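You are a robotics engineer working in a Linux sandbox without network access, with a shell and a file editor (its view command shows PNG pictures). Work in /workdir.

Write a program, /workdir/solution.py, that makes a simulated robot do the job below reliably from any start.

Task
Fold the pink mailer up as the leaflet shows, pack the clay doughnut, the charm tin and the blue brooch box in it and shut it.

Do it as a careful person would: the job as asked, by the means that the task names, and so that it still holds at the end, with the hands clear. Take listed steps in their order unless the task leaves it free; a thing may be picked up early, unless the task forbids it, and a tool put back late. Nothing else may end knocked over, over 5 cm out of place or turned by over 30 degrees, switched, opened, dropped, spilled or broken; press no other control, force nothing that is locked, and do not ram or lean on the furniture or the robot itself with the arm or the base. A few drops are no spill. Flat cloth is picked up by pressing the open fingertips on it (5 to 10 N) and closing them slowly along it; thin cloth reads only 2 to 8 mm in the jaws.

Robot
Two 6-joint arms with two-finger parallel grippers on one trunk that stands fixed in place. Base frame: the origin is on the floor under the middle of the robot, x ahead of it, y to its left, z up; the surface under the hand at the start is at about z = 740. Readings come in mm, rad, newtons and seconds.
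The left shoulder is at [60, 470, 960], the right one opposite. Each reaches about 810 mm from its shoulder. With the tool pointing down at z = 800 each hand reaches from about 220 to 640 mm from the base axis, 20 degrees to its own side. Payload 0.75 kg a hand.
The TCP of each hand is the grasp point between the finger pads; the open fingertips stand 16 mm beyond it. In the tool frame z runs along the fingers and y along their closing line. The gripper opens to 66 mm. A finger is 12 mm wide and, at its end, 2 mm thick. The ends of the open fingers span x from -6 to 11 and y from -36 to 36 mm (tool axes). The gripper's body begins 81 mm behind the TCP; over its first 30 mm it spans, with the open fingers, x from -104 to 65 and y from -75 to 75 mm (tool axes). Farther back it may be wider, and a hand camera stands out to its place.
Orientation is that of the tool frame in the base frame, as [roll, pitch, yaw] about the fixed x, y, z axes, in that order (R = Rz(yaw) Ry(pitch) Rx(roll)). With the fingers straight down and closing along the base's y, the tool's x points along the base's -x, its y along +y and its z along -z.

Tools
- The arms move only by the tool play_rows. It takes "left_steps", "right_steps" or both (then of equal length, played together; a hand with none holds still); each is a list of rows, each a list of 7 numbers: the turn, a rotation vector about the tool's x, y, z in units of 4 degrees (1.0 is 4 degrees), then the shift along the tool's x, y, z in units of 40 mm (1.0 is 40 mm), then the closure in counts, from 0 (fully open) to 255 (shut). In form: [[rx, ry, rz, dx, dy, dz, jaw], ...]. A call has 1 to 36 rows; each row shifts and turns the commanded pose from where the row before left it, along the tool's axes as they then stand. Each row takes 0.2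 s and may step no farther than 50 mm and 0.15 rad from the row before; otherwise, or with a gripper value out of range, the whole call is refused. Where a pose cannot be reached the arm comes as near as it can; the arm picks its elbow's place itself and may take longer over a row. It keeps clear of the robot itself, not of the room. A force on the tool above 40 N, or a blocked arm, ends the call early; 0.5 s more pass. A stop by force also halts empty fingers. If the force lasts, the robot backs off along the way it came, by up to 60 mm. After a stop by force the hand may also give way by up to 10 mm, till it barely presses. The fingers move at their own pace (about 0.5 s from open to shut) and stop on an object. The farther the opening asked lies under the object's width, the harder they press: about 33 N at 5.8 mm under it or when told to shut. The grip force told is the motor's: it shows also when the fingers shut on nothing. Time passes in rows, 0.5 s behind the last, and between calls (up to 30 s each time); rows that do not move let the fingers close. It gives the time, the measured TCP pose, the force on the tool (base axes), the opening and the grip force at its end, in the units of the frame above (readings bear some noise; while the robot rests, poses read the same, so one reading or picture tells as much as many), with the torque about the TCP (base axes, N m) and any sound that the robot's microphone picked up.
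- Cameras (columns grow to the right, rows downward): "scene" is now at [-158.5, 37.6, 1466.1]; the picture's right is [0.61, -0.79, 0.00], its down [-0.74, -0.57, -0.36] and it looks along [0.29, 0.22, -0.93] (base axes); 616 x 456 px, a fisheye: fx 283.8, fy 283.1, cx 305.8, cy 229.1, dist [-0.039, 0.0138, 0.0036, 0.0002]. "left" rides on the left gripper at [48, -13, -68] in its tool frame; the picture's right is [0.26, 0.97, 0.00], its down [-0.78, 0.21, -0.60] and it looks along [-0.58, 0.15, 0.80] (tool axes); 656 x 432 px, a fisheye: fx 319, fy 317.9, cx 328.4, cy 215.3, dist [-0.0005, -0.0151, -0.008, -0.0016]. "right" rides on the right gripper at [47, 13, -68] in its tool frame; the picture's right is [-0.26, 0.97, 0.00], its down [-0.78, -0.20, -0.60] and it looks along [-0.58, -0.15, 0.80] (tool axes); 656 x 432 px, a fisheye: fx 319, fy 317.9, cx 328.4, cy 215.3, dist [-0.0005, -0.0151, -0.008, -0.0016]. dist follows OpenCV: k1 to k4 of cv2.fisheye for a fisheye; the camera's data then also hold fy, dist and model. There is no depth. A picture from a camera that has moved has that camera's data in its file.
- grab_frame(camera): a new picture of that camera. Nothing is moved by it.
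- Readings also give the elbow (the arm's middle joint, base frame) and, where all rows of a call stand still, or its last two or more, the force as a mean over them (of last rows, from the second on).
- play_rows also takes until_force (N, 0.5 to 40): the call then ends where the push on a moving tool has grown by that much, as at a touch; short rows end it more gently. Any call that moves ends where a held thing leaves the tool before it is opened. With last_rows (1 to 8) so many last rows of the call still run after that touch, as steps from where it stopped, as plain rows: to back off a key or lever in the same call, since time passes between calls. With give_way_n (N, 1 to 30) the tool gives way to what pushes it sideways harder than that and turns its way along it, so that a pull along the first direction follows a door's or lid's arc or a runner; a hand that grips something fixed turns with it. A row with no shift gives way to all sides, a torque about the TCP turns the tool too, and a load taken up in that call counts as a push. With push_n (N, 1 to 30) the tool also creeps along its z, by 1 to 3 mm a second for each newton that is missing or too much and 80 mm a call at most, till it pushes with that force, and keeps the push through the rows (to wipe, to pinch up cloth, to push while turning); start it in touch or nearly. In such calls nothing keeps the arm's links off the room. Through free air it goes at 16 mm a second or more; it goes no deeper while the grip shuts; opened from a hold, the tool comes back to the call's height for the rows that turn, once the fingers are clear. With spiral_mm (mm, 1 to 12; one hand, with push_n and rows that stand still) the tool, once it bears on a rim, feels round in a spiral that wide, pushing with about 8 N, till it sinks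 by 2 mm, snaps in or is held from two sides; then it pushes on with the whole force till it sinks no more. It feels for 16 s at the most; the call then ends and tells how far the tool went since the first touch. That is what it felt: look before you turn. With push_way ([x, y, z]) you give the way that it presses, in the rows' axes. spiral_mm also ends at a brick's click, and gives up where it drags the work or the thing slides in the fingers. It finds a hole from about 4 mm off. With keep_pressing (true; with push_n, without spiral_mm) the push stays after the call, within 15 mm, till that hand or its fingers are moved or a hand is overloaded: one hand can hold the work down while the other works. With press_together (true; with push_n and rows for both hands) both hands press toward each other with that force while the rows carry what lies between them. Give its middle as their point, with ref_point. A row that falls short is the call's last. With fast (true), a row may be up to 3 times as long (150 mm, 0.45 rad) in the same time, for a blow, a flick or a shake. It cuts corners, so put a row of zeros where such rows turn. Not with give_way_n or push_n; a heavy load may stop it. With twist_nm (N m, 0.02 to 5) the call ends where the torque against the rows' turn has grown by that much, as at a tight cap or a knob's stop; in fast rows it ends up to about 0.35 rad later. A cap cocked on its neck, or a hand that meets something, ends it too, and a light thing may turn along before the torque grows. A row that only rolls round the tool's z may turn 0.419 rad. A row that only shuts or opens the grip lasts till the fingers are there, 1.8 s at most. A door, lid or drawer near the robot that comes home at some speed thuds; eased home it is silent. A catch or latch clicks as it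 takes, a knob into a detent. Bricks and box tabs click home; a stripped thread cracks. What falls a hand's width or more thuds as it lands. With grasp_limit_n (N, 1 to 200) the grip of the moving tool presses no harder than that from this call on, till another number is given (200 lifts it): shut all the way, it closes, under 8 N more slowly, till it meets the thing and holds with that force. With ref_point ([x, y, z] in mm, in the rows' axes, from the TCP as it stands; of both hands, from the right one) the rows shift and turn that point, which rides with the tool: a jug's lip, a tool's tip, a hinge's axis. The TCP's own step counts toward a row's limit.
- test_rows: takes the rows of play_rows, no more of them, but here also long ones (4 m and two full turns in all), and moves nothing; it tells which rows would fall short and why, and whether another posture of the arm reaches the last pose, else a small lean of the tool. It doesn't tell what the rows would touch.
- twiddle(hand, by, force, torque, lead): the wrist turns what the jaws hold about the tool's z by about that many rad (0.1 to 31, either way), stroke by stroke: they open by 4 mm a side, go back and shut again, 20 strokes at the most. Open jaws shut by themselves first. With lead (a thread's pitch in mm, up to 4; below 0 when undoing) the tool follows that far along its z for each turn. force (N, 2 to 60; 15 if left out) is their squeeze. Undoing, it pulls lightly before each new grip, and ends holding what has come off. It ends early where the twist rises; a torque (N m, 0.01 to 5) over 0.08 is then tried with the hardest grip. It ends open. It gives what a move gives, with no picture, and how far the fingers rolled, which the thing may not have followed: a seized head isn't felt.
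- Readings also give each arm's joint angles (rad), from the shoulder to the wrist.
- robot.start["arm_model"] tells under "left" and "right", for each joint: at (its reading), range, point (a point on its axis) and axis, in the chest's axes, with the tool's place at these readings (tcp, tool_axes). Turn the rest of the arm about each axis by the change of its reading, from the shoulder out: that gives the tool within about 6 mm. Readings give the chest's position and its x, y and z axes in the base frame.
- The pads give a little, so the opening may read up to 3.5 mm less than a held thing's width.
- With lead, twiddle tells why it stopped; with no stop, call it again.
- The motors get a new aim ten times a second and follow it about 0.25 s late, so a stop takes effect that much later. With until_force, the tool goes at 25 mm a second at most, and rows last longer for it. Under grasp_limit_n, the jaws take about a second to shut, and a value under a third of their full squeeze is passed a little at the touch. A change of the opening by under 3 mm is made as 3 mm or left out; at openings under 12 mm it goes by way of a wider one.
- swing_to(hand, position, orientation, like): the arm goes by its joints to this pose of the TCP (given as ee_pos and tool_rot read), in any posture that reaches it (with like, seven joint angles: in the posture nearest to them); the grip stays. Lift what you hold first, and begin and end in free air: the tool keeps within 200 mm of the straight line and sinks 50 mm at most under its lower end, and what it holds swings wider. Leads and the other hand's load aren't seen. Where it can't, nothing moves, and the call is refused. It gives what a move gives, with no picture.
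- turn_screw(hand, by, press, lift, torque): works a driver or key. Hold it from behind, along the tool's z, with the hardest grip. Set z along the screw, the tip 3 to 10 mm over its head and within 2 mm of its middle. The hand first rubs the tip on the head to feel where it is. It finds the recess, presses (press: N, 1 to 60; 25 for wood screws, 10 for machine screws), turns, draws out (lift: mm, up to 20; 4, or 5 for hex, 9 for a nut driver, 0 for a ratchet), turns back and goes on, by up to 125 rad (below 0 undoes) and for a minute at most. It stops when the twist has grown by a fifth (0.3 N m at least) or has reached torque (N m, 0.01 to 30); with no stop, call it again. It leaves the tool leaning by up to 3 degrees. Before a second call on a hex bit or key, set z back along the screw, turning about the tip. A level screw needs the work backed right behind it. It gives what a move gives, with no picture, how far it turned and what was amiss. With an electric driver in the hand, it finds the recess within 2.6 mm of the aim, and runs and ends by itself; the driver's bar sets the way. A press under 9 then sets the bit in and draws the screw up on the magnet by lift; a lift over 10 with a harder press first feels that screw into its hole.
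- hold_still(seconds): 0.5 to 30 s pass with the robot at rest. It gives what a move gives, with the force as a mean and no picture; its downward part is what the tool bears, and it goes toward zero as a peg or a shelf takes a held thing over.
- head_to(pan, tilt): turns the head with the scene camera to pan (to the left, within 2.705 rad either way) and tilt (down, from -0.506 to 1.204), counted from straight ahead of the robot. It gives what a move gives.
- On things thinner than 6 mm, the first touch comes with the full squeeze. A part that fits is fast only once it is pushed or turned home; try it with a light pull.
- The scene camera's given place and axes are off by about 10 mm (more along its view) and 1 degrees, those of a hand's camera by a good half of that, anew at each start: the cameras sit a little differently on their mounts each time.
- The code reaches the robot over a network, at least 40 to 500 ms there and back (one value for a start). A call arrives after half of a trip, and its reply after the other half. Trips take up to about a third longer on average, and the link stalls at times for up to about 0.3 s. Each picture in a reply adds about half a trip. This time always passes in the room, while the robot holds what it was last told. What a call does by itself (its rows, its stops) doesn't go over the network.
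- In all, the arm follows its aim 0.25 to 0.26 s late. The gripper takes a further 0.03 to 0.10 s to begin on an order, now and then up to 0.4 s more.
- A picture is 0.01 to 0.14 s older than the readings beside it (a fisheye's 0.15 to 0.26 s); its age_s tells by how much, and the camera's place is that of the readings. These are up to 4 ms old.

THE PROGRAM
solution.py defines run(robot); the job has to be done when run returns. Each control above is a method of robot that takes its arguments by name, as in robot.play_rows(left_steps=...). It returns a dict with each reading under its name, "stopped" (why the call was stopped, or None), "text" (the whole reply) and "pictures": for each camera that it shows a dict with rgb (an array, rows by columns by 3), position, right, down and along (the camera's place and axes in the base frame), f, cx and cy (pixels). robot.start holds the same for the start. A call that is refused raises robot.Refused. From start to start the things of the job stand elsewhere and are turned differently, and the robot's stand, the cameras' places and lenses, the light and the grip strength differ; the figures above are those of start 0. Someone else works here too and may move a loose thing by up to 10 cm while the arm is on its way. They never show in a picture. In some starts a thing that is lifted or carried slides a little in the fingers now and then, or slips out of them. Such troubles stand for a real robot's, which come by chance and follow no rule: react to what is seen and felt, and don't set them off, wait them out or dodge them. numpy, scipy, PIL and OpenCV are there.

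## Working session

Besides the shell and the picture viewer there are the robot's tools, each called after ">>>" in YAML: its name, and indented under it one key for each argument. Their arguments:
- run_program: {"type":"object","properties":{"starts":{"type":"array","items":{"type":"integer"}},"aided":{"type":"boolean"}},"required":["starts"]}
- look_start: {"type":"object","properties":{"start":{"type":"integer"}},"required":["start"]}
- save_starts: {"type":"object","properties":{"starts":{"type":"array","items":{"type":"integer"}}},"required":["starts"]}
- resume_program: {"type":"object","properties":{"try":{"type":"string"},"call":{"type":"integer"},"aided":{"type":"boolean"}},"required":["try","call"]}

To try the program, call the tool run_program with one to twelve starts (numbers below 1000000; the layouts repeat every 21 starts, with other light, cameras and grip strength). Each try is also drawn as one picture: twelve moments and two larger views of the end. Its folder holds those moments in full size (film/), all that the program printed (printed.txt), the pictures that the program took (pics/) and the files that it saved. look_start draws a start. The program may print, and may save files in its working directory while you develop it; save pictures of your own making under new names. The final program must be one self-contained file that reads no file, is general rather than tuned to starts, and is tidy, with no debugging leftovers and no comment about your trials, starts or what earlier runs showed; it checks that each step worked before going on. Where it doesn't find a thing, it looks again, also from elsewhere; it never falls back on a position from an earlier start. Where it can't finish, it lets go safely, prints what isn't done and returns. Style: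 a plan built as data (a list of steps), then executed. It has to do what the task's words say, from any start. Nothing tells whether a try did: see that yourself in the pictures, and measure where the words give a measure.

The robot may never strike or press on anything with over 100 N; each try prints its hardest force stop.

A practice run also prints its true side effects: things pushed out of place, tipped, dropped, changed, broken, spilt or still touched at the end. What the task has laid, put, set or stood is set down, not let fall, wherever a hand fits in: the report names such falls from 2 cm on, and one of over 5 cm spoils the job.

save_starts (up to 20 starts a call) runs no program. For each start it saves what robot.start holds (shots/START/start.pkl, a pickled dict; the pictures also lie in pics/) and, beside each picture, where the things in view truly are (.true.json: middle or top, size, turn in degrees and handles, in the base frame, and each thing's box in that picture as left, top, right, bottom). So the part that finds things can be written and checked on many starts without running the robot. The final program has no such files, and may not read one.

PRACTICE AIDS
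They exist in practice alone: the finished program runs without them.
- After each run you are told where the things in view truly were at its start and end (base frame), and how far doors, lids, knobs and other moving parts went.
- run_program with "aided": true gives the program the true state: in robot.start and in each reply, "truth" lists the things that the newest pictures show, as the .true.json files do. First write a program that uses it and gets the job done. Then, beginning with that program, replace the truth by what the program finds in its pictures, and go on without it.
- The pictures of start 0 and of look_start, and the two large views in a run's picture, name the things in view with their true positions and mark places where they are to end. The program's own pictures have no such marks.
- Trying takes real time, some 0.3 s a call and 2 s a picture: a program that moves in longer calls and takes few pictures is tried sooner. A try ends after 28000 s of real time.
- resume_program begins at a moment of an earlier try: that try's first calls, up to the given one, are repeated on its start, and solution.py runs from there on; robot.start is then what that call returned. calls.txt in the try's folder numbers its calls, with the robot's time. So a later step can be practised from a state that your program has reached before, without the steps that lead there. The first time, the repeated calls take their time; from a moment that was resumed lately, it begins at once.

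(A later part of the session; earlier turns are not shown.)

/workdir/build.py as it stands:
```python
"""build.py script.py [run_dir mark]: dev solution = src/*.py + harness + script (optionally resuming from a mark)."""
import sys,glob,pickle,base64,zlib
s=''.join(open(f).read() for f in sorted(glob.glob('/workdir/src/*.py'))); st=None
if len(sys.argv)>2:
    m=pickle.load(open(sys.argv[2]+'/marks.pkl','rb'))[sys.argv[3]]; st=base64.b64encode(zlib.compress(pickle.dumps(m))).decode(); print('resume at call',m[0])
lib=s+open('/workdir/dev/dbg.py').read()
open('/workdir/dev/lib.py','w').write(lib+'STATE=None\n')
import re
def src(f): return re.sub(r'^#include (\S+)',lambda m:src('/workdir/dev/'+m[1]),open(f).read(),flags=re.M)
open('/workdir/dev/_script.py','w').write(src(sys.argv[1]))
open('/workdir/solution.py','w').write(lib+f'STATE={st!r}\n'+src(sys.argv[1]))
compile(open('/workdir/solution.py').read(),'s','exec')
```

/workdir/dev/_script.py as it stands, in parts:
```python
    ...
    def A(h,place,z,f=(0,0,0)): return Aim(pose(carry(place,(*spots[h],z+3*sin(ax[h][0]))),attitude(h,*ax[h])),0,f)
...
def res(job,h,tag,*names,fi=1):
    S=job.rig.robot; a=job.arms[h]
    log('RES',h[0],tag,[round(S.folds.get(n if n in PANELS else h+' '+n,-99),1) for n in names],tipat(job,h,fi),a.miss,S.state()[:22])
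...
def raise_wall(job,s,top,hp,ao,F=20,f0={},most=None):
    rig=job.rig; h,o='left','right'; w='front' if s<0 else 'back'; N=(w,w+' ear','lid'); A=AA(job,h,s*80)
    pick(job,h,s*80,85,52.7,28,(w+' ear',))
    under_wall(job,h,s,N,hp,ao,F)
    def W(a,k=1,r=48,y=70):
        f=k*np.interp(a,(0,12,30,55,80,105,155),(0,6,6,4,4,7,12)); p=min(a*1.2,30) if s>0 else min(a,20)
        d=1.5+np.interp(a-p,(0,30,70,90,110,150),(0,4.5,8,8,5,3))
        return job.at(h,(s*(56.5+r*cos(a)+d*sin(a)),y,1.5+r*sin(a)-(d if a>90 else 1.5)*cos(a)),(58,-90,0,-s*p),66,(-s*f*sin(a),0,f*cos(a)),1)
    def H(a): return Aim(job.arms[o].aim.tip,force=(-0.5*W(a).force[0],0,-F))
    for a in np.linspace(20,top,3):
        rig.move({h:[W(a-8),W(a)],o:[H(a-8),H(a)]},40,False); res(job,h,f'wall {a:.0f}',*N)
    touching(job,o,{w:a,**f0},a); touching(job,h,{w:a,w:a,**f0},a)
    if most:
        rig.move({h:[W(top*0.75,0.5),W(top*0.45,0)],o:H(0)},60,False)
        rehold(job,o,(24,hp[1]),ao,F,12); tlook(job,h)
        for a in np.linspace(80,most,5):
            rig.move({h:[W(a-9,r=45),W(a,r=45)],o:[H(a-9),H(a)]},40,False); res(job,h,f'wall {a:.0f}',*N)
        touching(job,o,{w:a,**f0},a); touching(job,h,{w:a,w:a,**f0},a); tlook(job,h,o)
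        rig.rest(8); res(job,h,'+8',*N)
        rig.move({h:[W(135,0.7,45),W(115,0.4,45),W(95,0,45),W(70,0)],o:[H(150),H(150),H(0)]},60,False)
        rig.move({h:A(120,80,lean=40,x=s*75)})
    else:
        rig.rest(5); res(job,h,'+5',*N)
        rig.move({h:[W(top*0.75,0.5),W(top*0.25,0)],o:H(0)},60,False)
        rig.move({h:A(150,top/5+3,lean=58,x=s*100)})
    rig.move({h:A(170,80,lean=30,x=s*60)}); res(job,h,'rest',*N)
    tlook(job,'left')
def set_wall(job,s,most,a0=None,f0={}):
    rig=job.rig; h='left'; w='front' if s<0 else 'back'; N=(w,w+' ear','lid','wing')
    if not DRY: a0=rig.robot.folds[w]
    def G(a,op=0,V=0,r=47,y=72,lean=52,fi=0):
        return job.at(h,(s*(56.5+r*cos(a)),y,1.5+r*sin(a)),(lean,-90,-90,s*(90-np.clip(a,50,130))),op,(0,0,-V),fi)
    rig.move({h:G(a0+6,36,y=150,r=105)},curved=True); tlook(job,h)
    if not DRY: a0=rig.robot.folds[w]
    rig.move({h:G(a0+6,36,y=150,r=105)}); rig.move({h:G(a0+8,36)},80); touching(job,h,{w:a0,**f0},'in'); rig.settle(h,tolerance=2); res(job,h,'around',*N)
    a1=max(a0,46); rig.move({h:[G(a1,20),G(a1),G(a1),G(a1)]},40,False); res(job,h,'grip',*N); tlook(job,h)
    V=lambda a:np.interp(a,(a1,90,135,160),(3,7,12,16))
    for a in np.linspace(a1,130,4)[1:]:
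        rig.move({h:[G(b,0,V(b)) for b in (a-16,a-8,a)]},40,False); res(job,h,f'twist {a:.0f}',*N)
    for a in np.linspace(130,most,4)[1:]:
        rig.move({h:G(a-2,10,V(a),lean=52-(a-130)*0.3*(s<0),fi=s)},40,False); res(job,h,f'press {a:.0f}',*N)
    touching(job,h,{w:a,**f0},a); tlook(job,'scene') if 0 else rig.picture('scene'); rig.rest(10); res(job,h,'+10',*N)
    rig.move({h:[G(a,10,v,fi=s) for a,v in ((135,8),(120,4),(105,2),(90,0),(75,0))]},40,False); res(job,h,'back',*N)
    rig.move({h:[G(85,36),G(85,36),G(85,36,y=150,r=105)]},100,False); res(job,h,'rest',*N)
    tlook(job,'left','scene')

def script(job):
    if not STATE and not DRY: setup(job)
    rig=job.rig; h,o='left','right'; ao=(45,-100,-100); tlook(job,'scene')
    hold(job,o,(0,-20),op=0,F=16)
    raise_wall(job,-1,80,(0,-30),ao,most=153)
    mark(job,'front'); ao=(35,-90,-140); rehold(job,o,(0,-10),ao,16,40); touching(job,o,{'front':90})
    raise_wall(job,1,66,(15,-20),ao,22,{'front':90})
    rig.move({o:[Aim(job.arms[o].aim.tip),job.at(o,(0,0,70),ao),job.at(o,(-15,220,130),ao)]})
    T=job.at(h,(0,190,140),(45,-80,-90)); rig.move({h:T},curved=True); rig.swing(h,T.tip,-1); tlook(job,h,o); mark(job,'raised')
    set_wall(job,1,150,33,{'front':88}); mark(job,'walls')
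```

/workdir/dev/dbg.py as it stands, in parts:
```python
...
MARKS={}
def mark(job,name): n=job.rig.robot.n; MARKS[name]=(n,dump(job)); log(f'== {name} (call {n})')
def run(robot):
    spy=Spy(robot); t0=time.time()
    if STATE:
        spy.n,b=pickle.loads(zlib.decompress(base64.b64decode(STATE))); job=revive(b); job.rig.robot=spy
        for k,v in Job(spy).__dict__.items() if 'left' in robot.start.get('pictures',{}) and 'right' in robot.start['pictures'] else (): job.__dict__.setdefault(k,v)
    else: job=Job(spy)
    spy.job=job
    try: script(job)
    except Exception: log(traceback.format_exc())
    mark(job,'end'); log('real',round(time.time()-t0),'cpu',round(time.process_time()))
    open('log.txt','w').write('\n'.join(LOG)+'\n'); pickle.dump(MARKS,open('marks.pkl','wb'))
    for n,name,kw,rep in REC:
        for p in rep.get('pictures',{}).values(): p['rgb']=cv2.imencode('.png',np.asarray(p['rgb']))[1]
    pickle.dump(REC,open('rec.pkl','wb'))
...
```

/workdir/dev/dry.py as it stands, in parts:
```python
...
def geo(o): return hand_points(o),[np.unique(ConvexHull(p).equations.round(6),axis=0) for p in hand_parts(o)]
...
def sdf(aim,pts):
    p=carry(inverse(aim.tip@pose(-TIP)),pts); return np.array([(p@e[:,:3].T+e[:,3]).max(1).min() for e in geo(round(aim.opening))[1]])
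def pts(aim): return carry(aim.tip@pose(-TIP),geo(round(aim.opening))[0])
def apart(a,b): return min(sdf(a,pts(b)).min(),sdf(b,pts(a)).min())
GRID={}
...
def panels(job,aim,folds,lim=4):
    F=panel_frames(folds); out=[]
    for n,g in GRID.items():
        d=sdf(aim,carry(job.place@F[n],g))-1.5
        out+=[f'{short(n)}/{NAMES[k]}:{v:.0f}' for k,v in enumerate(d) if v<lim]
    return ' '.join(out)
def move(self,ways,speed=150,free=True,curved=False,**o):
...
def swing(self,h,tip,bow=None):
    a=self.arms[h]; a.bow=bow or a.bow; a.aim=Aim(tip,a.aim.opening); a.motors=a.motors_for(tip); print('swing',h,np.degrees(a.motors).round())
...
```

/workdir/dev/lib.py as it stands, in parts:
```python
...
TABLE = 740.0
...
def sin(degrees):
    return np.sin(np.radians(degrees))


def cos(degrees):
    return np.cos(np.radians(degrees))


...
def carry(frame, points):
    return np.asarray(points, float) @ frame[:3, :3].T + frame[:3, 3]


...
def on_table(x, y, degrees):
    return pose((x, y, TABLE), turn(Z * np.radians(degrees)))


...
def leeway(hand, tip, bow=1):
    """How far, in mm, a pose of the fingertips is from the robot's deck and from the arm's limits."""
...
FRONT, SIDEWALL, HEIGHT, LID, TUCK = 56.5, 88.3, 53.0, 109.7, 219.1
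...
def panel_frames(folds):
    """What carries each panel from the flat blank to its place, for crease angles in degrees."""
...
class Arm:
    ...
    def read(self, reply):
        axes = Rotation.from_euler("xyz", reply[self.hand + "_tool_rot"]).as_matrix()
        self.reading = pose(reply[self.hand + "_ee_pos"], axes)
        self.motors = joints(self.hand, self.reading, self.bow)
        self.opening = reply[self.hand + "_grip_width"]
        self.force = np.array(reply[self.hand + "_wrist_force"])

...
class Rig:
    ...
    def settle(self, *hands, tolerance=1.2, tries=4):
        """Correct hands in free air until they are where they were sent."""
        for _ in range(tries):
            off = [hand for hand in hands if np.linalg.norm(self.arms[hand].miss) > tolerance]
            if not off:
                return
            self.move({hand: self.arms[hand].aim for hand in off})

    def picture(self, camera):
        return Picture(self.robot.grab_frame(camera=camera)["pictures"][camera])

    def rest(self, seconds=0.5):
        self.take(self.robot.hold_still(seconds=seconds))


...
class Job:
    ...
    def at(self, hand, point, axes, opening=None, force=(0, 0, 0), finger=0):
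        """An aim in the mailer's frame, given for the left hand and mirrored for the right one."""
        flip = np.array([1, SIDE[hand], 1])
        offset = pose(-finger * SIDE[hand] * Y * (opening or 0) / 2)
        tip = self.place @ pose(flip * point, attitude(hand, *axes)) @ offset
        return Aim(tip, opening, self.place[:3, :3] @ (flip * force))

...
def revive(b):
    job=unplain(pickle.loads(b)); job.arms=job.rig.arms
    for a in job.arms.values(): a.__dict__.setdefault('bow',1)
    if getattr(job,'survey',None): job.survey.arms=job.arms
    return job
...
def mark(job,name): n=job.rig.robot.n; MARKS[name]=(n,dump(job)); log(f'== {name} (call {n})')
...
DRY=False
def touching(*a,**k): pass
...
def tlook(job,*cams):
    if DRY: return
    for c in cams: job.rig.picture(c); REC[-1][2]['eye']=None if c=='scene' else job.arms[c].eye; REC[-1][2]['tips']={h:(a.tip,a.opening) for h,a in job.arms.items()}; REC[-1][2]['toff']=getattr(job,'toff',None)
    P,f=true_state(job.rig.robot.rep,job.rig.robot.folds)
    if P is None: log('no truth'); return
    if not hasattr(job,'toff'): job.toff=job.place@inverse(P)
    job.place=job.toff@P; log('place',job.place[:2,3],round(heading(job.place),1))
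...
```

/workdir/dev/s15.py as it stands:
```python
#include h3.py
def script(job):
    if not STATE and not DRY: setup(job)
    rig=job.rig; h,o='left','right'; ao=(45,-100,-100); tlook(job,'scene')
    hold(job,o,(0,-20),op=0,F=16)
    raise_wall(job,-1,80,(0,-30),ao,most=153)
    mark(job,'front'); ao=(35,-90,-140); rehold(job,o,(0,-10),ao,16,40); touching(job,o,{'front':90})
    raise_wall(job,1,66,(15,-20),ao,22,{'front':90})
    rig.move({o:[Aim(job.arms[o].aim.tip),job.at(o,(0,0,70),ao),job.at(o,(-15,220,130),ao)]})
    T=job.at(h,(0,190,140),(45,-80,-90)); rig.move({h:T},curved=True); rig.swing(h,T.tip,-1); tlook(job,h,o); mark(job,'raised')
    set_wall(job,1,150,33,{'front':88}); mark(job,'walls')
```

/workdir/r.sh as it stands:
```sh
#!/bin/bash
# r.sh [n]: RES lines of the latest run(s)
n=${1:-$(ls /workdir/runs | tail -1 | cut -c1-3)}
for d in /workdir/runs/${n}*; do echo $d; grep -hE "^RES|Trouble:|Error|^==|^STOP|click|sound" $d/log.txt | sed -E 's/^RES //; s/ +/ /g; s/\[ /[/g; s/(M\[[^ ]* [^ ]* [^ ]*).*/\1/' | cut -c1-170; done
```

```bash
cd /workdir
cat > dev/best.py <<'E'
import sys; sys.path.insert(0,'/workdir/dev')
from dry import *
job=revive(pickle.load(open('/workdir/runs/021_start13/marks.pkl','rb'))['flat'][1]); job.place=on_table(372,0,0)
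def cloud(states,skip=('floor',)):
    out=[]
    for f in states:
        F=panel_frames(f); out+=[carry(job.place@F[n],g[::2]) for n,g in GRID.items() if n not in skip]
    c=np.concatenate(out); return c[c[:,2]>TABLE+4]
def best(h,p,states,others=(),op=0,fi=0,n=4,leans=range(10,61,10),towards=range(-120,31,15),rolls=range(-210,91,20),cap=20):
    c=cloud(states); R=[]
    for l in leans:
        for t in towards:
            for r in rolls:
                a=job.at(h,p,(l,t,r),op,finger=fi); le=leeway(h,a.tip)
                if le<8: continue
                tab=pts(a)[geo(op)[0][:,2]<-30,2].min()-TABLE-3
                d=sdf(a,c).min()-1.5
                if min(d,tab)<0: continue
                o=min([apart(a,b) for b in others]+[99])
                R.append((min(d,tab,le-5,o-5,cap)+0.02*min(le,60),(l,t,r),round(d),round(le),round(o),round(tab)))
    print(h,p,*[r[1:] for r in sorted(R,reverse=True)[:n]])
E
cat > dev/q5.py <<'E'
from best import *
def W(s,a,r=46,y=70):
    p=min(a*1.2,30) if s>0 else min(a,20)
    d=1.5+np.interp(a-p,(0,30,70,90,110,150),(0,4.5,8,8,5,3))
    return job.at('left',(s*(56.5+r*cos(a)+d*sin(a)),y,1.5+r*sin(a)-(d if a>90 else 1.5)*cos(a)),(58,-90,0,-s*p),66,finger=1)
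best('right',(12,-30,4),[{'back':a} for a in (72,)],[W(1,0),W(1,70)])
for x in (-45,-70): best('right',(x,-40,4),[{'back':a} for a in (100,115,128)],[W(1,60),W(1,125)])
best('right',(0,-30,4),[{'back':b,'front':a} for a,b in ((60,85),(90,94))],[W(-1,0),W(-1,90)])
for top in (130,155):
  for x in (24,34): best('right',(x,-30,4),[{'back':b,'front':a} for a,b in ((110,85),(125,90),(top-15,94),(top,94))],[W(-1,60),W(-1,top)])
for a in (0,30,60,90,120,140,155): print(a,panels(job,W(-1,a),{'back':94,'front':a},8),'|',panels(job,W(1,a),{'back':a},4),round(leeway('left',W(1,a).tip)))
E
cd dev && time python3 q5.py
```

```text
right (12, -30, 4) ((40, -30, -30), 28, 50, 26, 20) ((40, -30, 90), 31, 31, 30, 20) ((40, -30, -90), 31, 52, 28, 19) ((40, -30, -10), 32, 51, 31, 18)
right (-45, -40, 4) ((40, 0, 90), 5, 11, 9, 25) ((40, -15, 90), 2, 12, 17, 22) ((50, -45, -110), 2, 8, 36, 4) ((40, -15, -90), 2, 12, 18, 21)
right (-70, -40, 4) ((50, -60, 50), 4, 8, 44, 2) ((30, 30, -30), 6, 9, -9, 29) ((30, 15, -30), 2, 12, -13, 28)
right (0, -30, 4) ((20, -30, 70), 0, 42, -3, 41) ((20, -45, -130), 2, 63, -5, 42) ((30, -60, -190), 5, 37, -6, 30) ((20, -30, 90), 3, 14, -6, 39)
right (24, -30, 4)
right (34, -30, 4)
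right (24, -30, 4)
right (34, -30, 4)
0 front/tip+:-3 Lfe/tip+:-3 Lfe/fin+:2 | back/tip+:-3 lid/tip+:-2 Lbe/tip+:-3 Lbe/fin+:2 Lw/tip+:0 90
30 front/tip+:-4 Lfe/tip+:-4 Lfe/fin+:3 | back/tip+:-3 lid/tip+:-2 Lbe/tip+:-3 Lbe/fin+:2 Lw/tip+:0 71
60 front/tip+:-5 Lfe/tip+:-6 Lfe/fin+:4 | back/tip+:-4 lid/tip+:1 Lbe/tip+:-6 Lbe/fin+:3 Lw/tip+:-2 70
90 front/tip+:-3 Lfe/tip+:-7 Lfe/fin+:5 | back/tip+:-3 Lbe/tip+:-7 Lbe/fin+:4 65
120 front/tip+:-3 Lfe/tip+:-4 Lfe/fin+:7 | back/tip+:-1 lid/tip+:2 lid/tip-:-8 lid/fin-:-8 tuck/fin-:4 Lbe/tip+:-4 Lw/rail:1 Lw/tip+:2 Lw/tip-:-1 Lw/fin-:-12 57
140 front/tip+:-3 lid/tip-:7 lid/fin-:5 Lfe/tip+:-3 Lfe/fin+:8 Lw/rail:-1 Lw/fin-:-2 | back/tip+:-2 lid/tip+:-0 Lbe/tip+:-3 Lw/eye:-5 Lw/tip+:-1 51
155 front/tip+:-2 lid/tip-:3 lid/fin-:0 Lfe/tip+:-1 Lfe/fin+:8 Lw/rail:-11 Lw/tip-:5 Lw/fin-:-6 | back/tip+:-1 lid/tip+:0 Lbe/tip+:-2 Lw/eye:-6 Lw/tip+:1 47
real	0m15.881s
user	0m15.838s
sys	0m0.088s
```

```bash
cd /workdir
sed -i 's/ao=(35,-90,-140); rehold(job,o,(0,-10),ao,16,40)/ao=(28,-90,-135); rehold(job,o,(5,-10),ao,16,40)/; s/raise_wall(job,1,66,(15,-20)/raise_wall(job,1,62,(13,-20)/' dev/s15.py && sed -i 's/r=47,y=72,lean=52,fi=0/r=46,y=74,lean=52,fi=0/' dev/h3.py && python3 build.py dev/s15.py runs/021_start13 flat && python3 dev/dry.py dev/_script.py runs/021_start13 flat
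```

```text
resume at call 60
   80.0 r floor/tip+:1 floor/tip-:1
   80.0 l front/tip+:-4 Lfe/tip+:-6
   153.0 r floor/tip+:1 floor/tip-:1
   153.0 l front/tip+:-2 Lfe/tip+:-2
    r floor/tip+:2 floor/tip-:2
pick:63 {'hands': 10}
pick:65 {'hands': 10}
raise_wall:92 {'ltab': 9}
raise_wall:92 {'hands': 8}
raise_wall:92 {'hands': 3}
   62.0 r floor/tip+:1 floor/tip-:2
   62.0 l back/tip+:-4 lid/tip+:1 Lbe/tip+:-5 Lw/tip+:-2 Lw/fin+:4
raise_wall:105 {'hands': 7}
swing left [-25.   9. 125. 112. -40. -54.]
   in l Lw/tip+:-0 Lw/fin+:-5
set_wall:122 {'ltab': 7}
   150.0 l back/tip+:-1 lid/tip+:2 lid/tip-:1 Lfe/fin-:4 Lbe/tip+:1 Lw/tip-:-4 Lw/fin-:-10
```

>>> resume_program:
  try: "021_start13"
  call: 60
  aided: true

```text
start 13: the program ran to its end; ended at 159 s after 33 calls; force stops 1, the hardest at 41 N; side effects: mailer left front ear is still touched; picture: runs/026_start13/film.png
truly, at the start (base frame, mm): pink mailer middle [334.0, 77.0, 741.0], turned -100.0 degrees; clay doughnut middle [431.0, -231.0, 749.0], turned 68.0 degrees; pink mailer inside top [338.0, 76.0, 743.0], turned -100.0 degrees; charm tin middle [610.0, -134.0, 750.0], turned -156.0 degrees; blue brooch box middle [458.0, 366.0, 750.0], turned 113.0 degrees; pink mailer left outer wall middle [354.0, 190.0, 741.0], turned to -0.0 degrees (shut 90.0, open 0.0); pink mailer left front ear middle [272.0, 198.0, 741.0], turned to -0.0 degrees (shut 90.0, open 0.0); pink mailer right inner wall middle [305.0, -95.0, 741.0], turned to 0.0 degrees (shut 90.0, open 0.0); pink mailer right wall top middle [310.0, -66.0, 741.0], turned to 0.0 degrees (shut 90.0, open 0.0); pink mailer left wall top middle [359.0, 219.0, 741.0], turned to 0.0 degrees (shut 90.0, open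 0.0); pink mailer right outer wall middle [315.0, -37.0, 741.0], turned to -0.0 degrees (shut 90.0, open 0.0); pink mailer right back ear middle [396.0, -45.0, 741.0], turned to 0.0 degrees (shut 90.0, open 0.0); pink mailer front wall middle [253.0, 91.0, 741.0], turned to 0.0 degrees (shut 90.0, open 0.0); pink mailer left inner wall middle [364.0, 248.0, 741.0], turned to 0.0 degrees (shut 90.0, open 0.0); pink mailer left back ear middle [433.0, 171.0, 741.0], turned to 0.0 degrees (shut 90.0, open 0.0); pink mailer back wall middle [416.0, 63.0, 741.0], turned to -0.0 degrees (shut 90.0, open 0.0)
truly, at the end (base frame, mm): pink mailer middle [431.0, -13.0, 742.0], turned -105.0 degrees; clay doughnut middle [434.0, -237.0, 749.0], turned 62.0 degrees; pink mailer inside top [434.0, -14.0, 744.0], turned -105.0 degrees; blue brooch box middle [458.0, 366.0, 750.0], turned 113.0 degrees; pink mailer front wall middle [363.0, 4.0, 765.0], turned to 58.3 degrees (shut 90.0, open 0.0); pink mailer left front ear middle [396.0, 108.0, 768.0], turned to 15.3 degrees (shut 90.0, open 0.0); pink mailer left outer wall middle [460.0, 98.0, 743.0], turned to -0.1 degrees (shut 90.0, open 0.0); pink mailer back wall middle [511.0, -34.0, 742.0], turned to 0.1 degrees (shut 90.0, open 0.0); pink mailer left wall top middle [467.0, 127.0, 743.0], turned to 0.8 degrees (shut 90.0, open 0.0); pink mailer left back ear middle [537.0, 72.0, 743.0], turned to 0.0 degrees (shut 90.0, open 0.0); pink mailer right outer wall middle [401.0, -125.0, 742.0], turned to 0.9 degrees (shut 90.0, open 0.0); pink mailer right front ear middle [336.0, -102.0, 764.0], turned to 1.0 degrees (shut 90.0, open 0.0); pink mailer left inner wall middle [475.0, 155.0, 743.0], turned to -0.0 degrees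 (shut 90.0, open 0.0); pink mailer right back ear middle [482.0, -140.0, 742.0], turned to 1.4 degrees (shut 90.0, open 0.0); pink mailer right wall top middle [394.0, -153.0, 742.0], turned to 0.6 degrees (shut 90.0, open 0.0); pink mailer lid middle [590.0, -55.0, 742.0], turned to 0.1 degrees (shut 90.0, open 0.0)
truly, parts that move: pink mailer left outer wall turns from 90 (shut) to 0 (open) degrees: -0 at the start, -1.3 to 0.2 on the way, -0.1 at the end; pink mailer left front ear turns from 90 (shut) to 0 (open) degrees: -0 at the start, -0 to 32.3 on the way, 15.3 at the end; pink mailer right inner wall turns from 90 (shut) to 0 (open) degrees: 0 at the start, 0 to 0.1 on the way, 0.1 at the end; pink mailer right wall top turns from 90 (shut) to 0 (open) degrees: 0 at the start, -0.1 to 0.6 on the way, 0.6 at the end; pink mailer left wall top turns from 90 (shut) to 0 (open) degrees: 0 at the start, 0 to 1.5 on the way, 0.8 at the end; pink mailer right outer wall turns from 90 (shut) to 0 (open) degrees: -0 at the start, -0 to 4.4 on the way, 0.9 at the end; pink mailer right back ear turns from 90 (shut) to 0 (open) degrees: 0 at the start, 0 to 4.1 on the way, 1.4 at the end; pink mailer front wall turns from 90 (shut) to 0 (open) degrees: 0 at the start, 0 to 98.2 on the way, 58.3 at the end
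```

```bash
cd /workdir && ./r.sh
```

```text
/workdir/runs/026_start13
l top28 y0 136.6 z0 1.9 [29.6] [-79.5 130.2 27.8] [0.8 1.6 -1.7] M[378, 2, 741]a-1
l out [9.3] [-81. 145.8 5.9] [-0.8 0.3 -1.1] M[378, 2, 741]a-1
l in [12.0] [-79.9 133. 4.4] [-0. -2.6 2.1] M[379, 2, 741]a-1
l UP [19.5] [-82. 124.3 12.3] [-2. -0.9 1.1] M[379, 2, 741]a-1
l F1 low [0.7, 21.5, -99, 4.4] [-104.8 67.9 6.8] [-0.6 -2. -0.2] M[379, 2, 748]a0t4
l held [13.8, 31.1, 0.5] [-104.1 69.2 3.6] [0.2 -1. -3.5] M[380, 2, 741]a0
l wall 20 [32.4, 29.3, 0.3] [-101. 71.2 19.7] [1.7 1.5 3.2] M[380, 3, 741]a0
l wall 50 [57.9, 32.3, 0.3] [-88.2 74.2 33.4] [4.6 4.1 -4.3] M[380, 3, 741]a0
l wall 80 [85.0, 28.4, 0.3] [-70. 75.7 42.6] [4.2 5.5 -6.4] M[380, 3, 741]a0
l wall 80 [90.8, 26.7, 0.2] [-66.3 75.8 43. ] [7.4 5.5 -2.9] M[389, -3, 741]a-1
l wall 98 [97.8, 24.5, 0.2] [-59.9 76. 44.6] [1.6 5.9 -3.7] M[389, -3, 742]a-1
l wall 116 [98.2, 24.3, 0.0] [-38.5 79.1 43.6] [7.8 8.8 -3. ] M[399, -5, 742]a-8
STOP 93 a move was stopped: stopped in row 4 (left hand): the force on the tool passed its limit at 41 N (the readings are from after the stop); the commanded pose is now
<run_path>.Trouble: a move was stopped: stopped in row 4 (left hand): the force on the tool passed its limit at 41 N (the readings are from after the stop); the commanded
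== end (call 93)
```

```bash
cd /workdir && grep -E "^(8[1-9]|9[0-3]) " runs/026_start13/log.txt | sed -E 's/ +/ /g; s/\[ /[/g' | cut -c1-230; cat dev/an15.py
```

```text
83 t145 L[-90.8 54. 46. ] miss[1.7 1.5 3.2] F[-6 6 -2] w66.0 R[0.8 31.4 8. ] miss[1.6 2.1 1. ] F[-3 -8 26] w0.0 M[380, 3, 741]a0 front=32 Lfe=29 Rfe=1 Rbe=1 Ro=1 
84 t146 L[-77.8 56.6 59.3] miss[4.6 4.1 -4.3] F[-3 1 -11] w66.0 R[0.8 31.4 8. ] miss[1.5 2.1 1. ] F[-4 -6 27] w0.0 M[380, 3, 741]a0 front=58 Lfe=32 Rfe=1 Rbe=1 Ro=1 
85 t148 L[-59.5 58. 68.4] miss[4.2 5.5 -6.4] F[-5 0 -4] w66.0 R[0.6 31.6 7.8] miss[1.4 2.3 0.8] F[-1 -6 27] w0.0 M[380, 3, 741]a0 front=85 Lfe=28 Rfe=1 Rbe=1 Ro=1 
86 t150 L[-88.2 53.1 54.1] miss[-0.1 0.6 -0.7] F[1 0 2] w66.0 R[0.7 31.6 7.7] miss[1.4 2.4 0.7] F[-3 -6 28] w0.0 M[380, 3, 741]a0 front=48 Lfe=31 Rfe=1 Rbe=1 Ro=1 
87 t152 R[25.1 29.9 18.9] miss[1.1 -0.1 -0.1] F[-6 -5 2] w0.0 M[388, -3, 742]a-1 front=43 Lfe=17 Rfe=1 Rbe=1 Ro=1 
88 t153 R[25.5 29.8 7.8] miss[1.5 -0.2 0.8] F[-6 -9 28] w0.0 M[389, -3, 741]a-1 front=43 Lfe=17 Rfe=1 Rbe=1 Ro=1 
90 t155 L[-56. 58.2 69. ] miss[7.4 5.5 -2.9] F[-8 3 1] w66.0 R[15.7 35.5 7.7] miss[1.6 -0. 0.7] F[-5 -10 29] w0.0 M[389, -3, 741]a-1 front=91 Lfe=27 Rfe=1 Rbe=1 Ro=1 
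91 t156 L[-48.4 58.4 70. ] miss[1.6 5.9 -3.7] F[-19 11 10] w66.0 R[16.4 35.5 8.3] miss[2.3 -0. 1.3] F[-3 -8 26] w0.0 M[389, -3, 742]a-1 front=98 Lfe=24 Lo=-1 Lt=1 Rfe=1 Rbe=1 Ro=1 
92 t158 L[-26.9 61.5 68.9] miss[7.8 8.8 -3. ] F[-21 12 14] w66.0 R[27. 30.6 8.5] miss[12.7 -5.2 1.5] F[3 -6 25] w0.0 M[399, -5, 742]a-8 front=98 Lfe=24 Lo=-1 Lt=2 Rfe=1 Rbe=1 
import sys; sys.path.insert(0,'dev')
from lib import *
np.set_printoptions(precision=2)
def est(rep,h):
    tcp=pose(rep[h+'_ee_pos'],Rotation.from_euler('xyz',rep[h+'_tool_rot']).as_matrix()); q=joints(h,tcp); _,p,a=chain(h,q)
    tau=np.cross(a,tcp[:3,3]-p)@np.array(rep[h+'_wrist_force'])/1000+a@np.array(rep[h+'_torque'])
    J=np.cross(a,carry(tcp,TIP)-p)/1000; w=1/np.array([.25,2.5,1.5,.25,.17,5])
    return tau,np.linalg.lstsq(J*w[:,None],tau*w,rcond=None)[0]
d,h=sys.argv[1:3]; lo,hi=map(int,sys.argv[3:5]); L={l.split()[0]:l for l in open(d+'/log.txt') if l[0].isdigit()}
for n,name,kw,rep in pickle.load(open(d+'/rec.pkl','rb')):
    if lo<=n<=hi and h+'_ee_pos' in rep: t,f=est(rep,h); l=L[str(n)]; print(n,t,f.round(1),l[l.index('M['):].strip()[:60])
```

View /workdir/runs/026_start13/film.png

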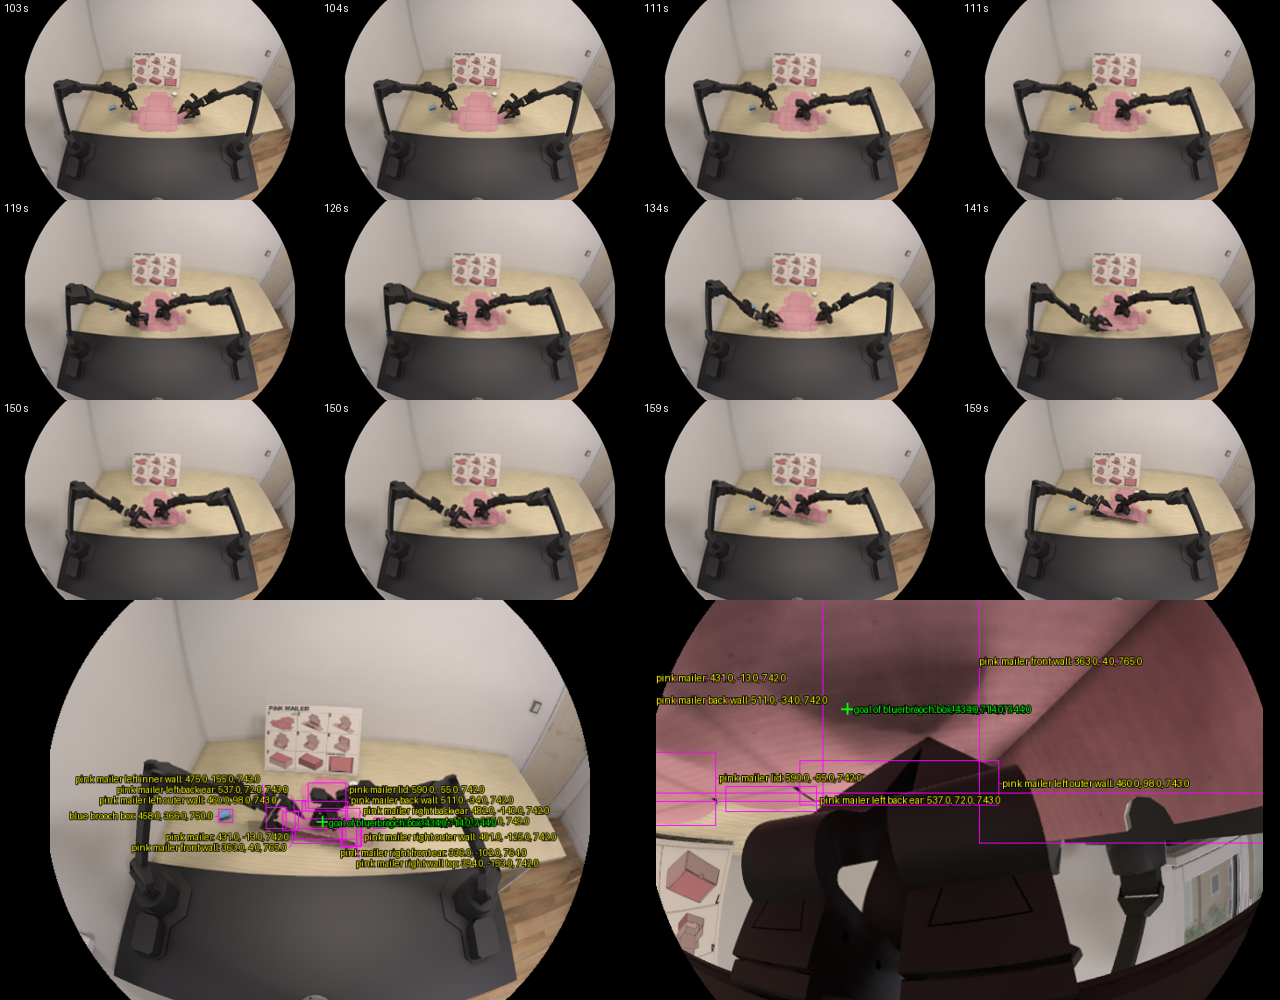

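```bash
cd /workdir && ./r.sh 024 | tail -14;  python3 dev/an15.py runs/026_start13 left 83 92; grep -n "twist" -B1 runs/024_start13/log.txt | sed -E 's/ +/ /g; s/\[ /[/g' | grep -v RES | cut -c1-200
```

```text
== raised (call 123)
l around [59.7, 14.7, -0.3, 0.1] [-55.6 71.7 49.5] [0.9 -0.5 0.4] M[377, -19, 742]a-4
l grip [58.5, 8.7, -0.3, 0.1] [-78.9 73.1 39.2] [-0.2 1.1 -0.3] M[377, -19, 742]a-4
l twist 76 [75.0, 9.3, -0.3, 0.1] [-67.6 72.3 43.7] [-0.5 0.3 -0.6] M[378, -20, 741]a-3
l twist 92 [92.8, 8.3, -0.3, 0.1] [-54. 72.4 44.7] [0.6 0.3 -0.8] M[378, -20, 741]a-3
l twist 109 [111.1, 6.5, -0.3, 0.1] [-40.3 72.2 42.1] [2. 0. -1.1] M[378, -20, 742]a-3
l twist 125 [131.9, 0.3, -0.3, 0.1] [-27. 72.5 33. ] [4.2 0.2 -4.4] M[378, -20, 742]a-3
l twist 142 [139.6, -4.1, -0.3, 0.1] [-21.7 71.4 28.6] [0.3 -0.6 -0.3] M[379, -22, 741]a-3
l twist 158 [144.1, -13.5, -0.3, 0.1] [-13.3 67.1 26.1] [2. -5. 8.1] M[384, -26, 741]a-4
l +10 [135.5, -4.2, -0.3, 0.1] [-13.8 64.5 31. ] [1.4 -7.6 13. ] M[389, -29, 741]a-3
l back [73.1, -2.4, -0.3, 0.1] [-55.6 58.5 81.7] [3.8 -13.8 36.4] M[379, -37, 770]a-3t13
l rest [73.1, -2.4, -0.3, 0.1] [-43.9 140. 141.3] [3.1 -10.5 33.9] M[377, -36, 742]a-3
<run_path>.Trouble: a pose was out of reach
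== end (call 145)
83 [-1.12  2.24  3.58  1.12 -0.04 -0.12] [-5.1  4.6 -2. ] M[380, 3, 741]a0 front=32 Lfe=29 Rfe=1 Rbe=1 Ro=1
84 [-1.1   5.32  3.43  1.03 -0.94 -0.1 ] [-3.   0.7 -8.5] M[380, 3, 741]a0 front=58 Lfe=32 Rfe=1 Rbe=1 Ro=1
85 [-1.92  2.55  2.6   0.79  0.11 -0.13] [-4.5 -0.3 -3.9] M[380, 3, 741]a0 front=85 Lfe=28 Rfe=1 Rbe=1 Ro=1
86 [ 0.3  -1.05 -0.73 -0.2   0.38  0.02] [0.4 0.6 2.9] M[380, 3, 741]a0 front=48 Lfe=31 Rfe=1 Rbe=1 Ro=1
87 [ 0.05 -0.28  0.44  0.05  0.12 -0.08] [-0.4  1.   0.9] M[388, -3, 742]a-1 front=43 Lfe=17 Rfe=1 Rbe=1 Ro=1
88 [ 0.23 -0.5   0.23 -0.    0.17 -0.06] [-0.1  1.3  1.5] M[389, -3, 741]a-1 front=43 Lfe=17 Rfe=1 Rbe=1 Ro=1
90 [-2.22  0.8   2.75  0.78  1.   -0.19] [-6.5  1.8  0.6] M[389, -3, 741]a-1 front=91 Lfe=27 Rfe=1 Rbe=1 Ro=1
91 [-4.24 -0.96  5.89  1.59  3.35 -0.63] [-16.1   8.8   8.6] M[389, -3, 742]a-1 front=98 Lfe=24 Lo=-1 Lt=1 Rfe=1 Rbe=1 Ro
92 [-4.19 -2.65  5.49  1.46  4.1  -0.67] [-17.9  10.7  12.4] M[399, -5, 742]a-8 front=98 Lfe=24 Lo=-1 Lt=2 Rfe=1 Rbe=1
95-131 t230 L[-67.6 72.3 43.7] miss[-0.5 0.3 -0.6] F[-2 3 5] w2.7 M[378, -20, 741]a-3 front=75 back=5 Lfe=9 Lbe=15 Lt=1 Rfe=1 Rt=1 
97-132 t232 L[-54. 72.4 44.7] miss[0.6 0.3 -0.8] F[-5 3 14] w2.4 M[378, -20, 741]a-3 front=93 back=5 Lfe=8 Lbe=15 Lt=1 Rfe=1 Rt=1 
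99-133 t234 L[-40.3 72.2 42.1] miss[2. 0. -1.1] F[-7 7 18] w2.7 M[378, -20, 742]a-3 front=111 back=5 Lfe=6 Lbe=15 Lt=1 Rfe=1 Rt=1 
101-134 t235 L[-27. 72.5 33. ] miss[4.2 0.2 -4.4] F[-5 4 16] w3.1 M[378, -20, 742]a-3 front=132 back=5 Lbe=15 Lt=1 Rt=1 
103-135 t236 L[-21.7 71.4 28.6] miss[0.3 -0.6 -0.3] F[-9 9 25] w4.8 M[379, -22, 741]a-3 front=140 back=5 Lfe=-4 Lbe=15 Lt=1 Rfe=-4 Rt=1 
105-136 t237 L[-13.3 67.1 26.1] miss[2. -5. 8.1] F[-11 10 34] w6.1 M[384, -26, 741]a-4 front=144 back=4 Lfe=-14 Lbe=15 Lt=1 Rfe=-13 Rt=1 
```

```bash
cd /workdir
python3 - <<'E'
s=open('/workdir/dev/h3.py').read()
a=s.index('    if most:'); b=s.index("    rig.move({h:A(170,80")
s=s[:a]+'''    rig.rest(4); res(job,h,'+4',*N)
    rig.move({h:[W(top*0.75,0.5),W(top*0.25,0)],o:H(0)},60,False)
    rig.move({h:A(150,top/5+3,lean=58,x=s*100)})
'''+s[b:]
a=s.index('def set_wall')
s=s[:a]+'''def set_wall(job,s,most,a0=None,f0={}):
    rig=job.rig; h='left'; w='front' if s<0 else 'back'; N=(w,w+' ear','lid','wing')
    if not DRY: a0=rig.robot.folds[w]
    lo=70 if s<0 else 50
    def G(a,op=0,V=0,r=46,y=73,lean=52,fi=0):
        return job.at(h,(s*(56.5+r*cos(a)),y,1.5+r*sin(a)),(lean,-90,-90,s*(90-np.clip(a,lo,133))),op,(0,0,-V),fi)
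    rig.move({h:G(a0+6,36,y=150,r=105)},curved=True); tlook(job,h)
    if not DRY: a0=rig.robot.folds[w]
    rig.move({h:G(a0+6,36,y=150,r=105)}); rig.move({h:G(a0+6,36)},80); touching(job,h,{w:a0,**f0},'in'); rig.settle(h,tolerance=2); res(job,h,'around',*N)
    a1=max(a0,lo-4); rig.move({h:[G(a1,20),G(a1),G(a1),G(a1)]},40,False); res(job,h,'grip',*N); tlook(job,h)
    V=lambda a:np.interp(a,(a1,90,135),(3,7,11))
    for a in np.linspace(a1,most,4)[1:]:
        rig.move({h:[G(b,0,V(b)) for b in (a-16,a-8,a)]},40,False); res(job,h,f'twist {a:.0f}',*N)
    touching(job,h,{w:a,**f0},a); rig.picture('scene'); rig.rest(10); res(job,h,'+10',*N)
    rig.move({h:[G(a,0,v) for a,v in ((120,6),(105,3),(90,1),(78,0))]},40,False); res(job,h,'back',*N)
    rig.move({h:[G(78,36),G(78,36),G(78,36,y=150,r=105)]},100,False); res(job,h,'rest',*N)
    tlook(job,'left','scene')
'''
open('/workdir/dev/h3.py','w').write(s)
E
cat > dev/s16.py <<'E'
#include h3.py
def script(job):
    rig=job.rig; h='left'; tlook(job,'scene')
    set_wall(job,-1,135,60,{'back':33}); rig.move({h:job.at(h,(0,200,120),(52,-90,-90))})
    set_wall(job,1,135,33,{'front':80})
    T=job.at(h,(-10,210,140),(45,-80,-90)); rig.move({h:T},curved=True); rig.swing(h,T.tip,1); tlook(job,'left','right'); mark(job,'walls')
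E
python3 build.py dev/s16.py runs/025_start13 raised && python3 dev/dry.py dev/_script.py runs/025_start13 raised
```

```text
resume at call 123
set_wall:107 {'llee': 6}
   in l 
set_wall:108 {'llee': 8}
   135.0 l front/tip+:-1 front/tip-:-2 Lfe/tip+:-1 Lfe/tip-:-1
   in l Lw/tip+:0 Lw/fin+:-4
   135.0 l back/tip+:-2 back/tip-:-1 lid/tip+:-1 lid/tip-:-1 Lbe/tip+:-1 Lbe/tip-:-1 Lw/tip+:-0 Lw/tip-:-1 Lw/fin-:1
swing left [-27.   7. 129. -70.  36. 127.]
```

>>> resume_program:
  try: "025_start13"
  call: 123
  aided: true

```text
start 13: the program ran to its end; ended at 222 s after 1 calls; force stops 0; side effects: none; picture: runs/027_start13/film.png
truly, at the start (base frame, mm): pink mailer middle [334.0, 77.0, 741.0], turned -100.0 degrees; clay doughnut middle [431.0, -231.0, 749.0], turned 68.0 degrees; pink mailer inside top [338.0, 76.0, 743.0], turned -100.0 degrees; charm tin middle [610.0, -134.0, 750.0], turned -156.0 degrees; blue brooch box middle [458.0, 366.0, 750.0], turned 113.0 degrees; pink mailer left outer wall middle [354.0, 190.0, 741.0], turned to -0.0 degrees (shut 90.0, open 0.0); pink mailer left front ear middle [272.0, 198.0, 741.0], turned to -0.0 degrees (shut 90.0, open 0.0); pink mailer right inner wall middle [305.0, -95.0, 741.0], turned to 0.0 degrees (shut 90.0, open 0.0); pink mailer right wall top middle [310.0, -66.0, 741.0], turned to 0.0 degrees (shut 90.0, open 0.0); pink mailer left wall top middle [359.0, 219.0, 741.0], turned to 0.0 degrees (shut 90.0, open 0.0); pink mailer right outer wall middle [315.0, -37.0, 741.0], turned to -0.0 degrees (shut 90.0, open 0.0); pink mailer right back ear middle [396.0, -45.0, 741.0], turned to 0.0 degrees (shut 90.0, open 0.0); pink mailer front wall middle [253.0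, 91.0, 741.0], turned to 0.0 degrees (shut 90.0, open 0.0); pink mailer left inner wall middle [364.0, 248.0, 741.0], turned to 0.0 degrees (shut 90.0, open 0.0); pink mailer left back ear middle [433.0, 171.0, 741.0], turned to 0.0 degrees (shut 90.0, open 0.0); pink mailer back wall middle [416.0, 63.0, 741.0], turned to -0.0 degrees (shut 90.0, open 0.0)
truly, at the end (base frame, mm): pink mailer middle [370.0, -23.0, 741.0], turned -90.0 degrees; clay doughnut middle [432.0, -235.0, 749.0], turned 73.0 degrees; pink mailer inside top [374.0, -23.0, 743.0], turned -90.0 degrees; charm tin middle [610.0, -134.0, 750.0], turned -156.0 degrees; blue brooch box middle [458.0, 366.0, 750.0], turned 113.0 degrees; pink mailer left inner wall middle [371.0, 152.0, 742.0], turned to -0.0 degrees (shut 90.0, open 0.0); pink mailer right inner wall middle [369.0, -197.0, 742.0], turned to 0.2 degrees (shut 90.0, open 0.0); pink mailer left wall top middle [371.0, 122.0, 742.0], turned to 1.1 degrees (shut 90.0, open 0.0); pink mailer right wall top middle [369.0, -167.0, 742.0], turned to 0.6 degrees (shut 90.0, open 0.0); pink mailer left front ear middle [307.0, 87.0, 766.0], turned to 14.4 degrees (shut 90.0, open 0.0); pink mailer left outer wall middle [370.0, 92.0, 742.0], turned to 0.0 degrees (shut 90.0, open 0.0); pink mailer right front ear middle [301.0, -132.0, 764.0], turned to 1.2 degrees (shut 90.0, open 0.0); pink mailer left back ear middle [445.0, 86.0, 761.0], turned to 15.4 degrees (shut 90.0, open 0.0); pink mailer right outer wall middle [369.0, -138.0, 742.0], turned to 0.3 degrees (shut 90.0, open 0.0); pink mailer right back ear middle [446.0, -133.0, 755.0], turned to 1.2 degrees (shut 90.0, open 0.0); pink mailer left lid wing middle [519.0, 73.0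, 800.0], turned to 0.0 degrees (shut 90.0, open 0.0)
truly, parts that move: pink mailer left outer wall turns from 90 (shut) to 0 (open) degrees: -0 at the start, -4 to 0.2 on the way, 0 at the end; pink mailer left front ear turns from 90 (shut) to 0 (open) degrees: -0 at the start, -0 to 31.4 on the way, 14.4 at the end; pink mailer right inner wall turns from 90 (shut) to 0 (open) degrees: 0 at the start, 0 to 0.2 on the way, 0.2 at the end; pink mailer right wall top turns from 90 (shut) to 0 (open) degrees: 0 at the start, -0.1 to 0.6 on the way, 0.6 at the end; pink mailer left wall top turns from 90 (shut) to 0 (open) degrees: 0 at the start, 0 to 3.3 on the way, 1.1 at the end; pink mailer right outer wall turns from 90 (shut) to 0 (open) degrees: -0 at the start, -0 to 3.7 on the way, 0.3 at the end; pink mailer right back ear turns from 90 (shut) to 0 (open) degrees: 0 at the start, 0 to 3.4 on the way, 1.2 at the end; pink mailer front wall turns from 90 (shut) to 0 (open) degrees: 0 at the start, 0 to 108.8 on the way, 60.6 at the end
```

```bash
cd /workdir && ./r.sh
```

```text
/workdir/runs/027_start13
KeyError: 'front'
== end (call 124)
```

```bash
cd /workdir && python3 - <<'E'
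s=open('dev/dbg.py').read()
s=s.replace("def mark(job,name): n=job.rig.robot.n;","def mark(job,name): n=job.rig.robot.n; job.tfolds=dict(job.rig.robot.folds);")
s=s.replace("job=revive(b); job.rig.robot=spy\n","job=revive(b); job.rig.robot=spy; spy.folds={**getattr(job,'tfolds',{}),**spy.folds}\n")
open('dev/dbg.py','w').write(s)
s=open('dev/h3.py').read()
s=s.replace("a0=rig.robot.folds[w]","a0=rig.robot.folds.get(w,a0)")
open('dev/h3.py','w').write(s)
E
python3 build.py dev/s16.py runs/025_start13 raised
```

```text
resume at call 123
```

>>> resume_program:
  try: "025_start13"
  call: 123
  aided: true

```text
start 13: the program ran to its end; ended at 265 s after 26 calls; force stops 0; side effects: none; picture: runs/028_start13/film.png
truly, at the start (base frame, mm): pink mailer middle [334.0, 77.0, 741.0], turned -100.0 degrees; clay doughnut middle [431.0, -231.0, 749.0], turned 68.0 degrees; pink mailer inside top [338.0, 76.0, 743.0], turned -100.0 degrees; charm tin middle [610.0, -134.0, 750.0], turned -156.0 degrees; blue brooch box middle [458.0, 366.0, 750.0], turned 113.0 degrees; pink mailer left outer wall middle [354.0, 190.0, 741.0], turned to -0.0 degrees (shut 90.0, open 0.0); pink mailer left front ear middle [272.0, 198.0, 741.0], turned to -0.0 degrees (shut 90.0, open 0.0); pink mailer right inner wall middle [305.0, -95.0, 741.0], turned to 0.0 degrees (shut 90.0, open 0.0); pink mailer right wall top middle [310.0, -66.0, 741.0], turned to 0.0 degrees (shut 90.0, open 0.0); pink mailer left wall top middle [359.0, 219.0, 741.0], turned to 0.0 degrees (shut 90.0, open 0.0); pink mailer right outer wall middle [315.0, -37.0, 741.0], turned to -0.0 degrees (shut 90.0, open 0.0); pink mailer right back ear middle [396.0, -45.0, 741.0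], turned to 0.0 degrees (shut 90.0, open 0.0); pink mailer front wall middle [253.0, 91.0, 741.0], turned to 0.0 degrees (shut 90.0, open 0.0); pink mailer left inner wall middle [364.0, 248.0, 741.0], turned to 0.0 degrees (shut 90.0, open 0.0); pink mailer left back ear middle [433.0, 171.0, 741.0], turned to 0.0 degrees (shut 90.0, open 0.0); pink mailer back wall middle [416.0, 63.0, 741.0], turned to -0.0 degrees (shut 90.0, open 0.0)
truly, at the end (base frame, mm): pink mailer middle [334.0, -70.0, 772.0], turned -90.0 degrees; clay doughnut middle [434.0, -236.0, 749.0], turned 72.0 degrees; pink mailer inside top [338.0, -70.0, 771.0], turned -90.0 degrees; charm tin middle [610.0, -134.0, 750.0], turned -156.0 degrees; blue brooch box middle [458.0, 366.0, 750.0], turned 113.0 degrees; pink mailer left back ear middle [408.0, 39.0, 742.0], turned to -0.0 degrees (shut 90.0, open 0.0); pink mailer left outer wall middle [335.0, 45.0, 772.0], turned to 0.1 degrees (shut 90.0, open 0.0); pink mailer left wall top middle [335.0, 75.0, 772.0], turned to 1.0 degrees (shut 90.0, open 0.0); pink mailer left inner wall middle [336.0, 104.0, 773.0], turned to -0.0 degrees (shut 90.0, open 0.0); pink mailer right front ear middle [294.0, -179.0, 826.0], turned to -0.9 degrees (shut 90.0, open 0.0); pink mailer left front ear middle [296.0, 40.0, 826.0], turned to 0.4 degrees (shut 90.0, open 0.0); pink mailer left lid wing middle [492.0, 25.0, 744.0], turned to 6.9 degrees (shut 90.0, open 0.0); pink mailer right inner wall middle [333.0, -244.0, 772.0], turned to 0.2 degrees (shut 90.0, open 0.0); pink mailer right wall top middle [333.0, -215.0, 772.0], turned to 0.6 degrees (shut 90.0, open 0.0); pink mailer back wall middle [409.0, -71.0, 742.0], turned to 31.7 degrees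 (shut 90.0, open 0.0); pink mailer right outer wall middle [333.0, -185.0, 772.0], turned to 0.1 degrees (shut 90.0, open 0.0)
truly, parts that move: pink mailer left outer wall turns from 90 (shut) to 0 (open) degrees: -0 at the start, -1.9 to 0.8 on the way, 0.1 at the end; pink mailer left front ear turns from 90 (shut) to 0 (open) degrees: -0 at the start, -6 to 14.4 on the way, 0.4 at the end; pink mailer right inner wall turns from 90 (shut) to 0 (open) degrees: 0 at the start, 0 to 0.2 on the way, 0.2 at the end; pink mailer right wall top turns from 90 (shut) to 0 (open) degrees: 0 at the start, 0 to 0.6 on the way, 0.6 at the end; pink mailer left wall top turns from 90 (shut) to 0 (open) degrees: 0 at the start, 0 to 1.7 on the way, 1 at the end; pink mailer right outer wall turns from 90 (shut) to 0 (open) degrees: -0 at the start, -0 to 0.4 on the way, 0.1 at the end; pink mailer right back ear turns from 90 (shut) to 0 (open) degrees: 0 at the start, 0 to 1.2 on the way, 1.2 at the end; pink mailer front wall turns from 90 (shut) to 0 (open) degrees: 0 at the start, 0 to 138.8 on the way, 77.9 at the end
```

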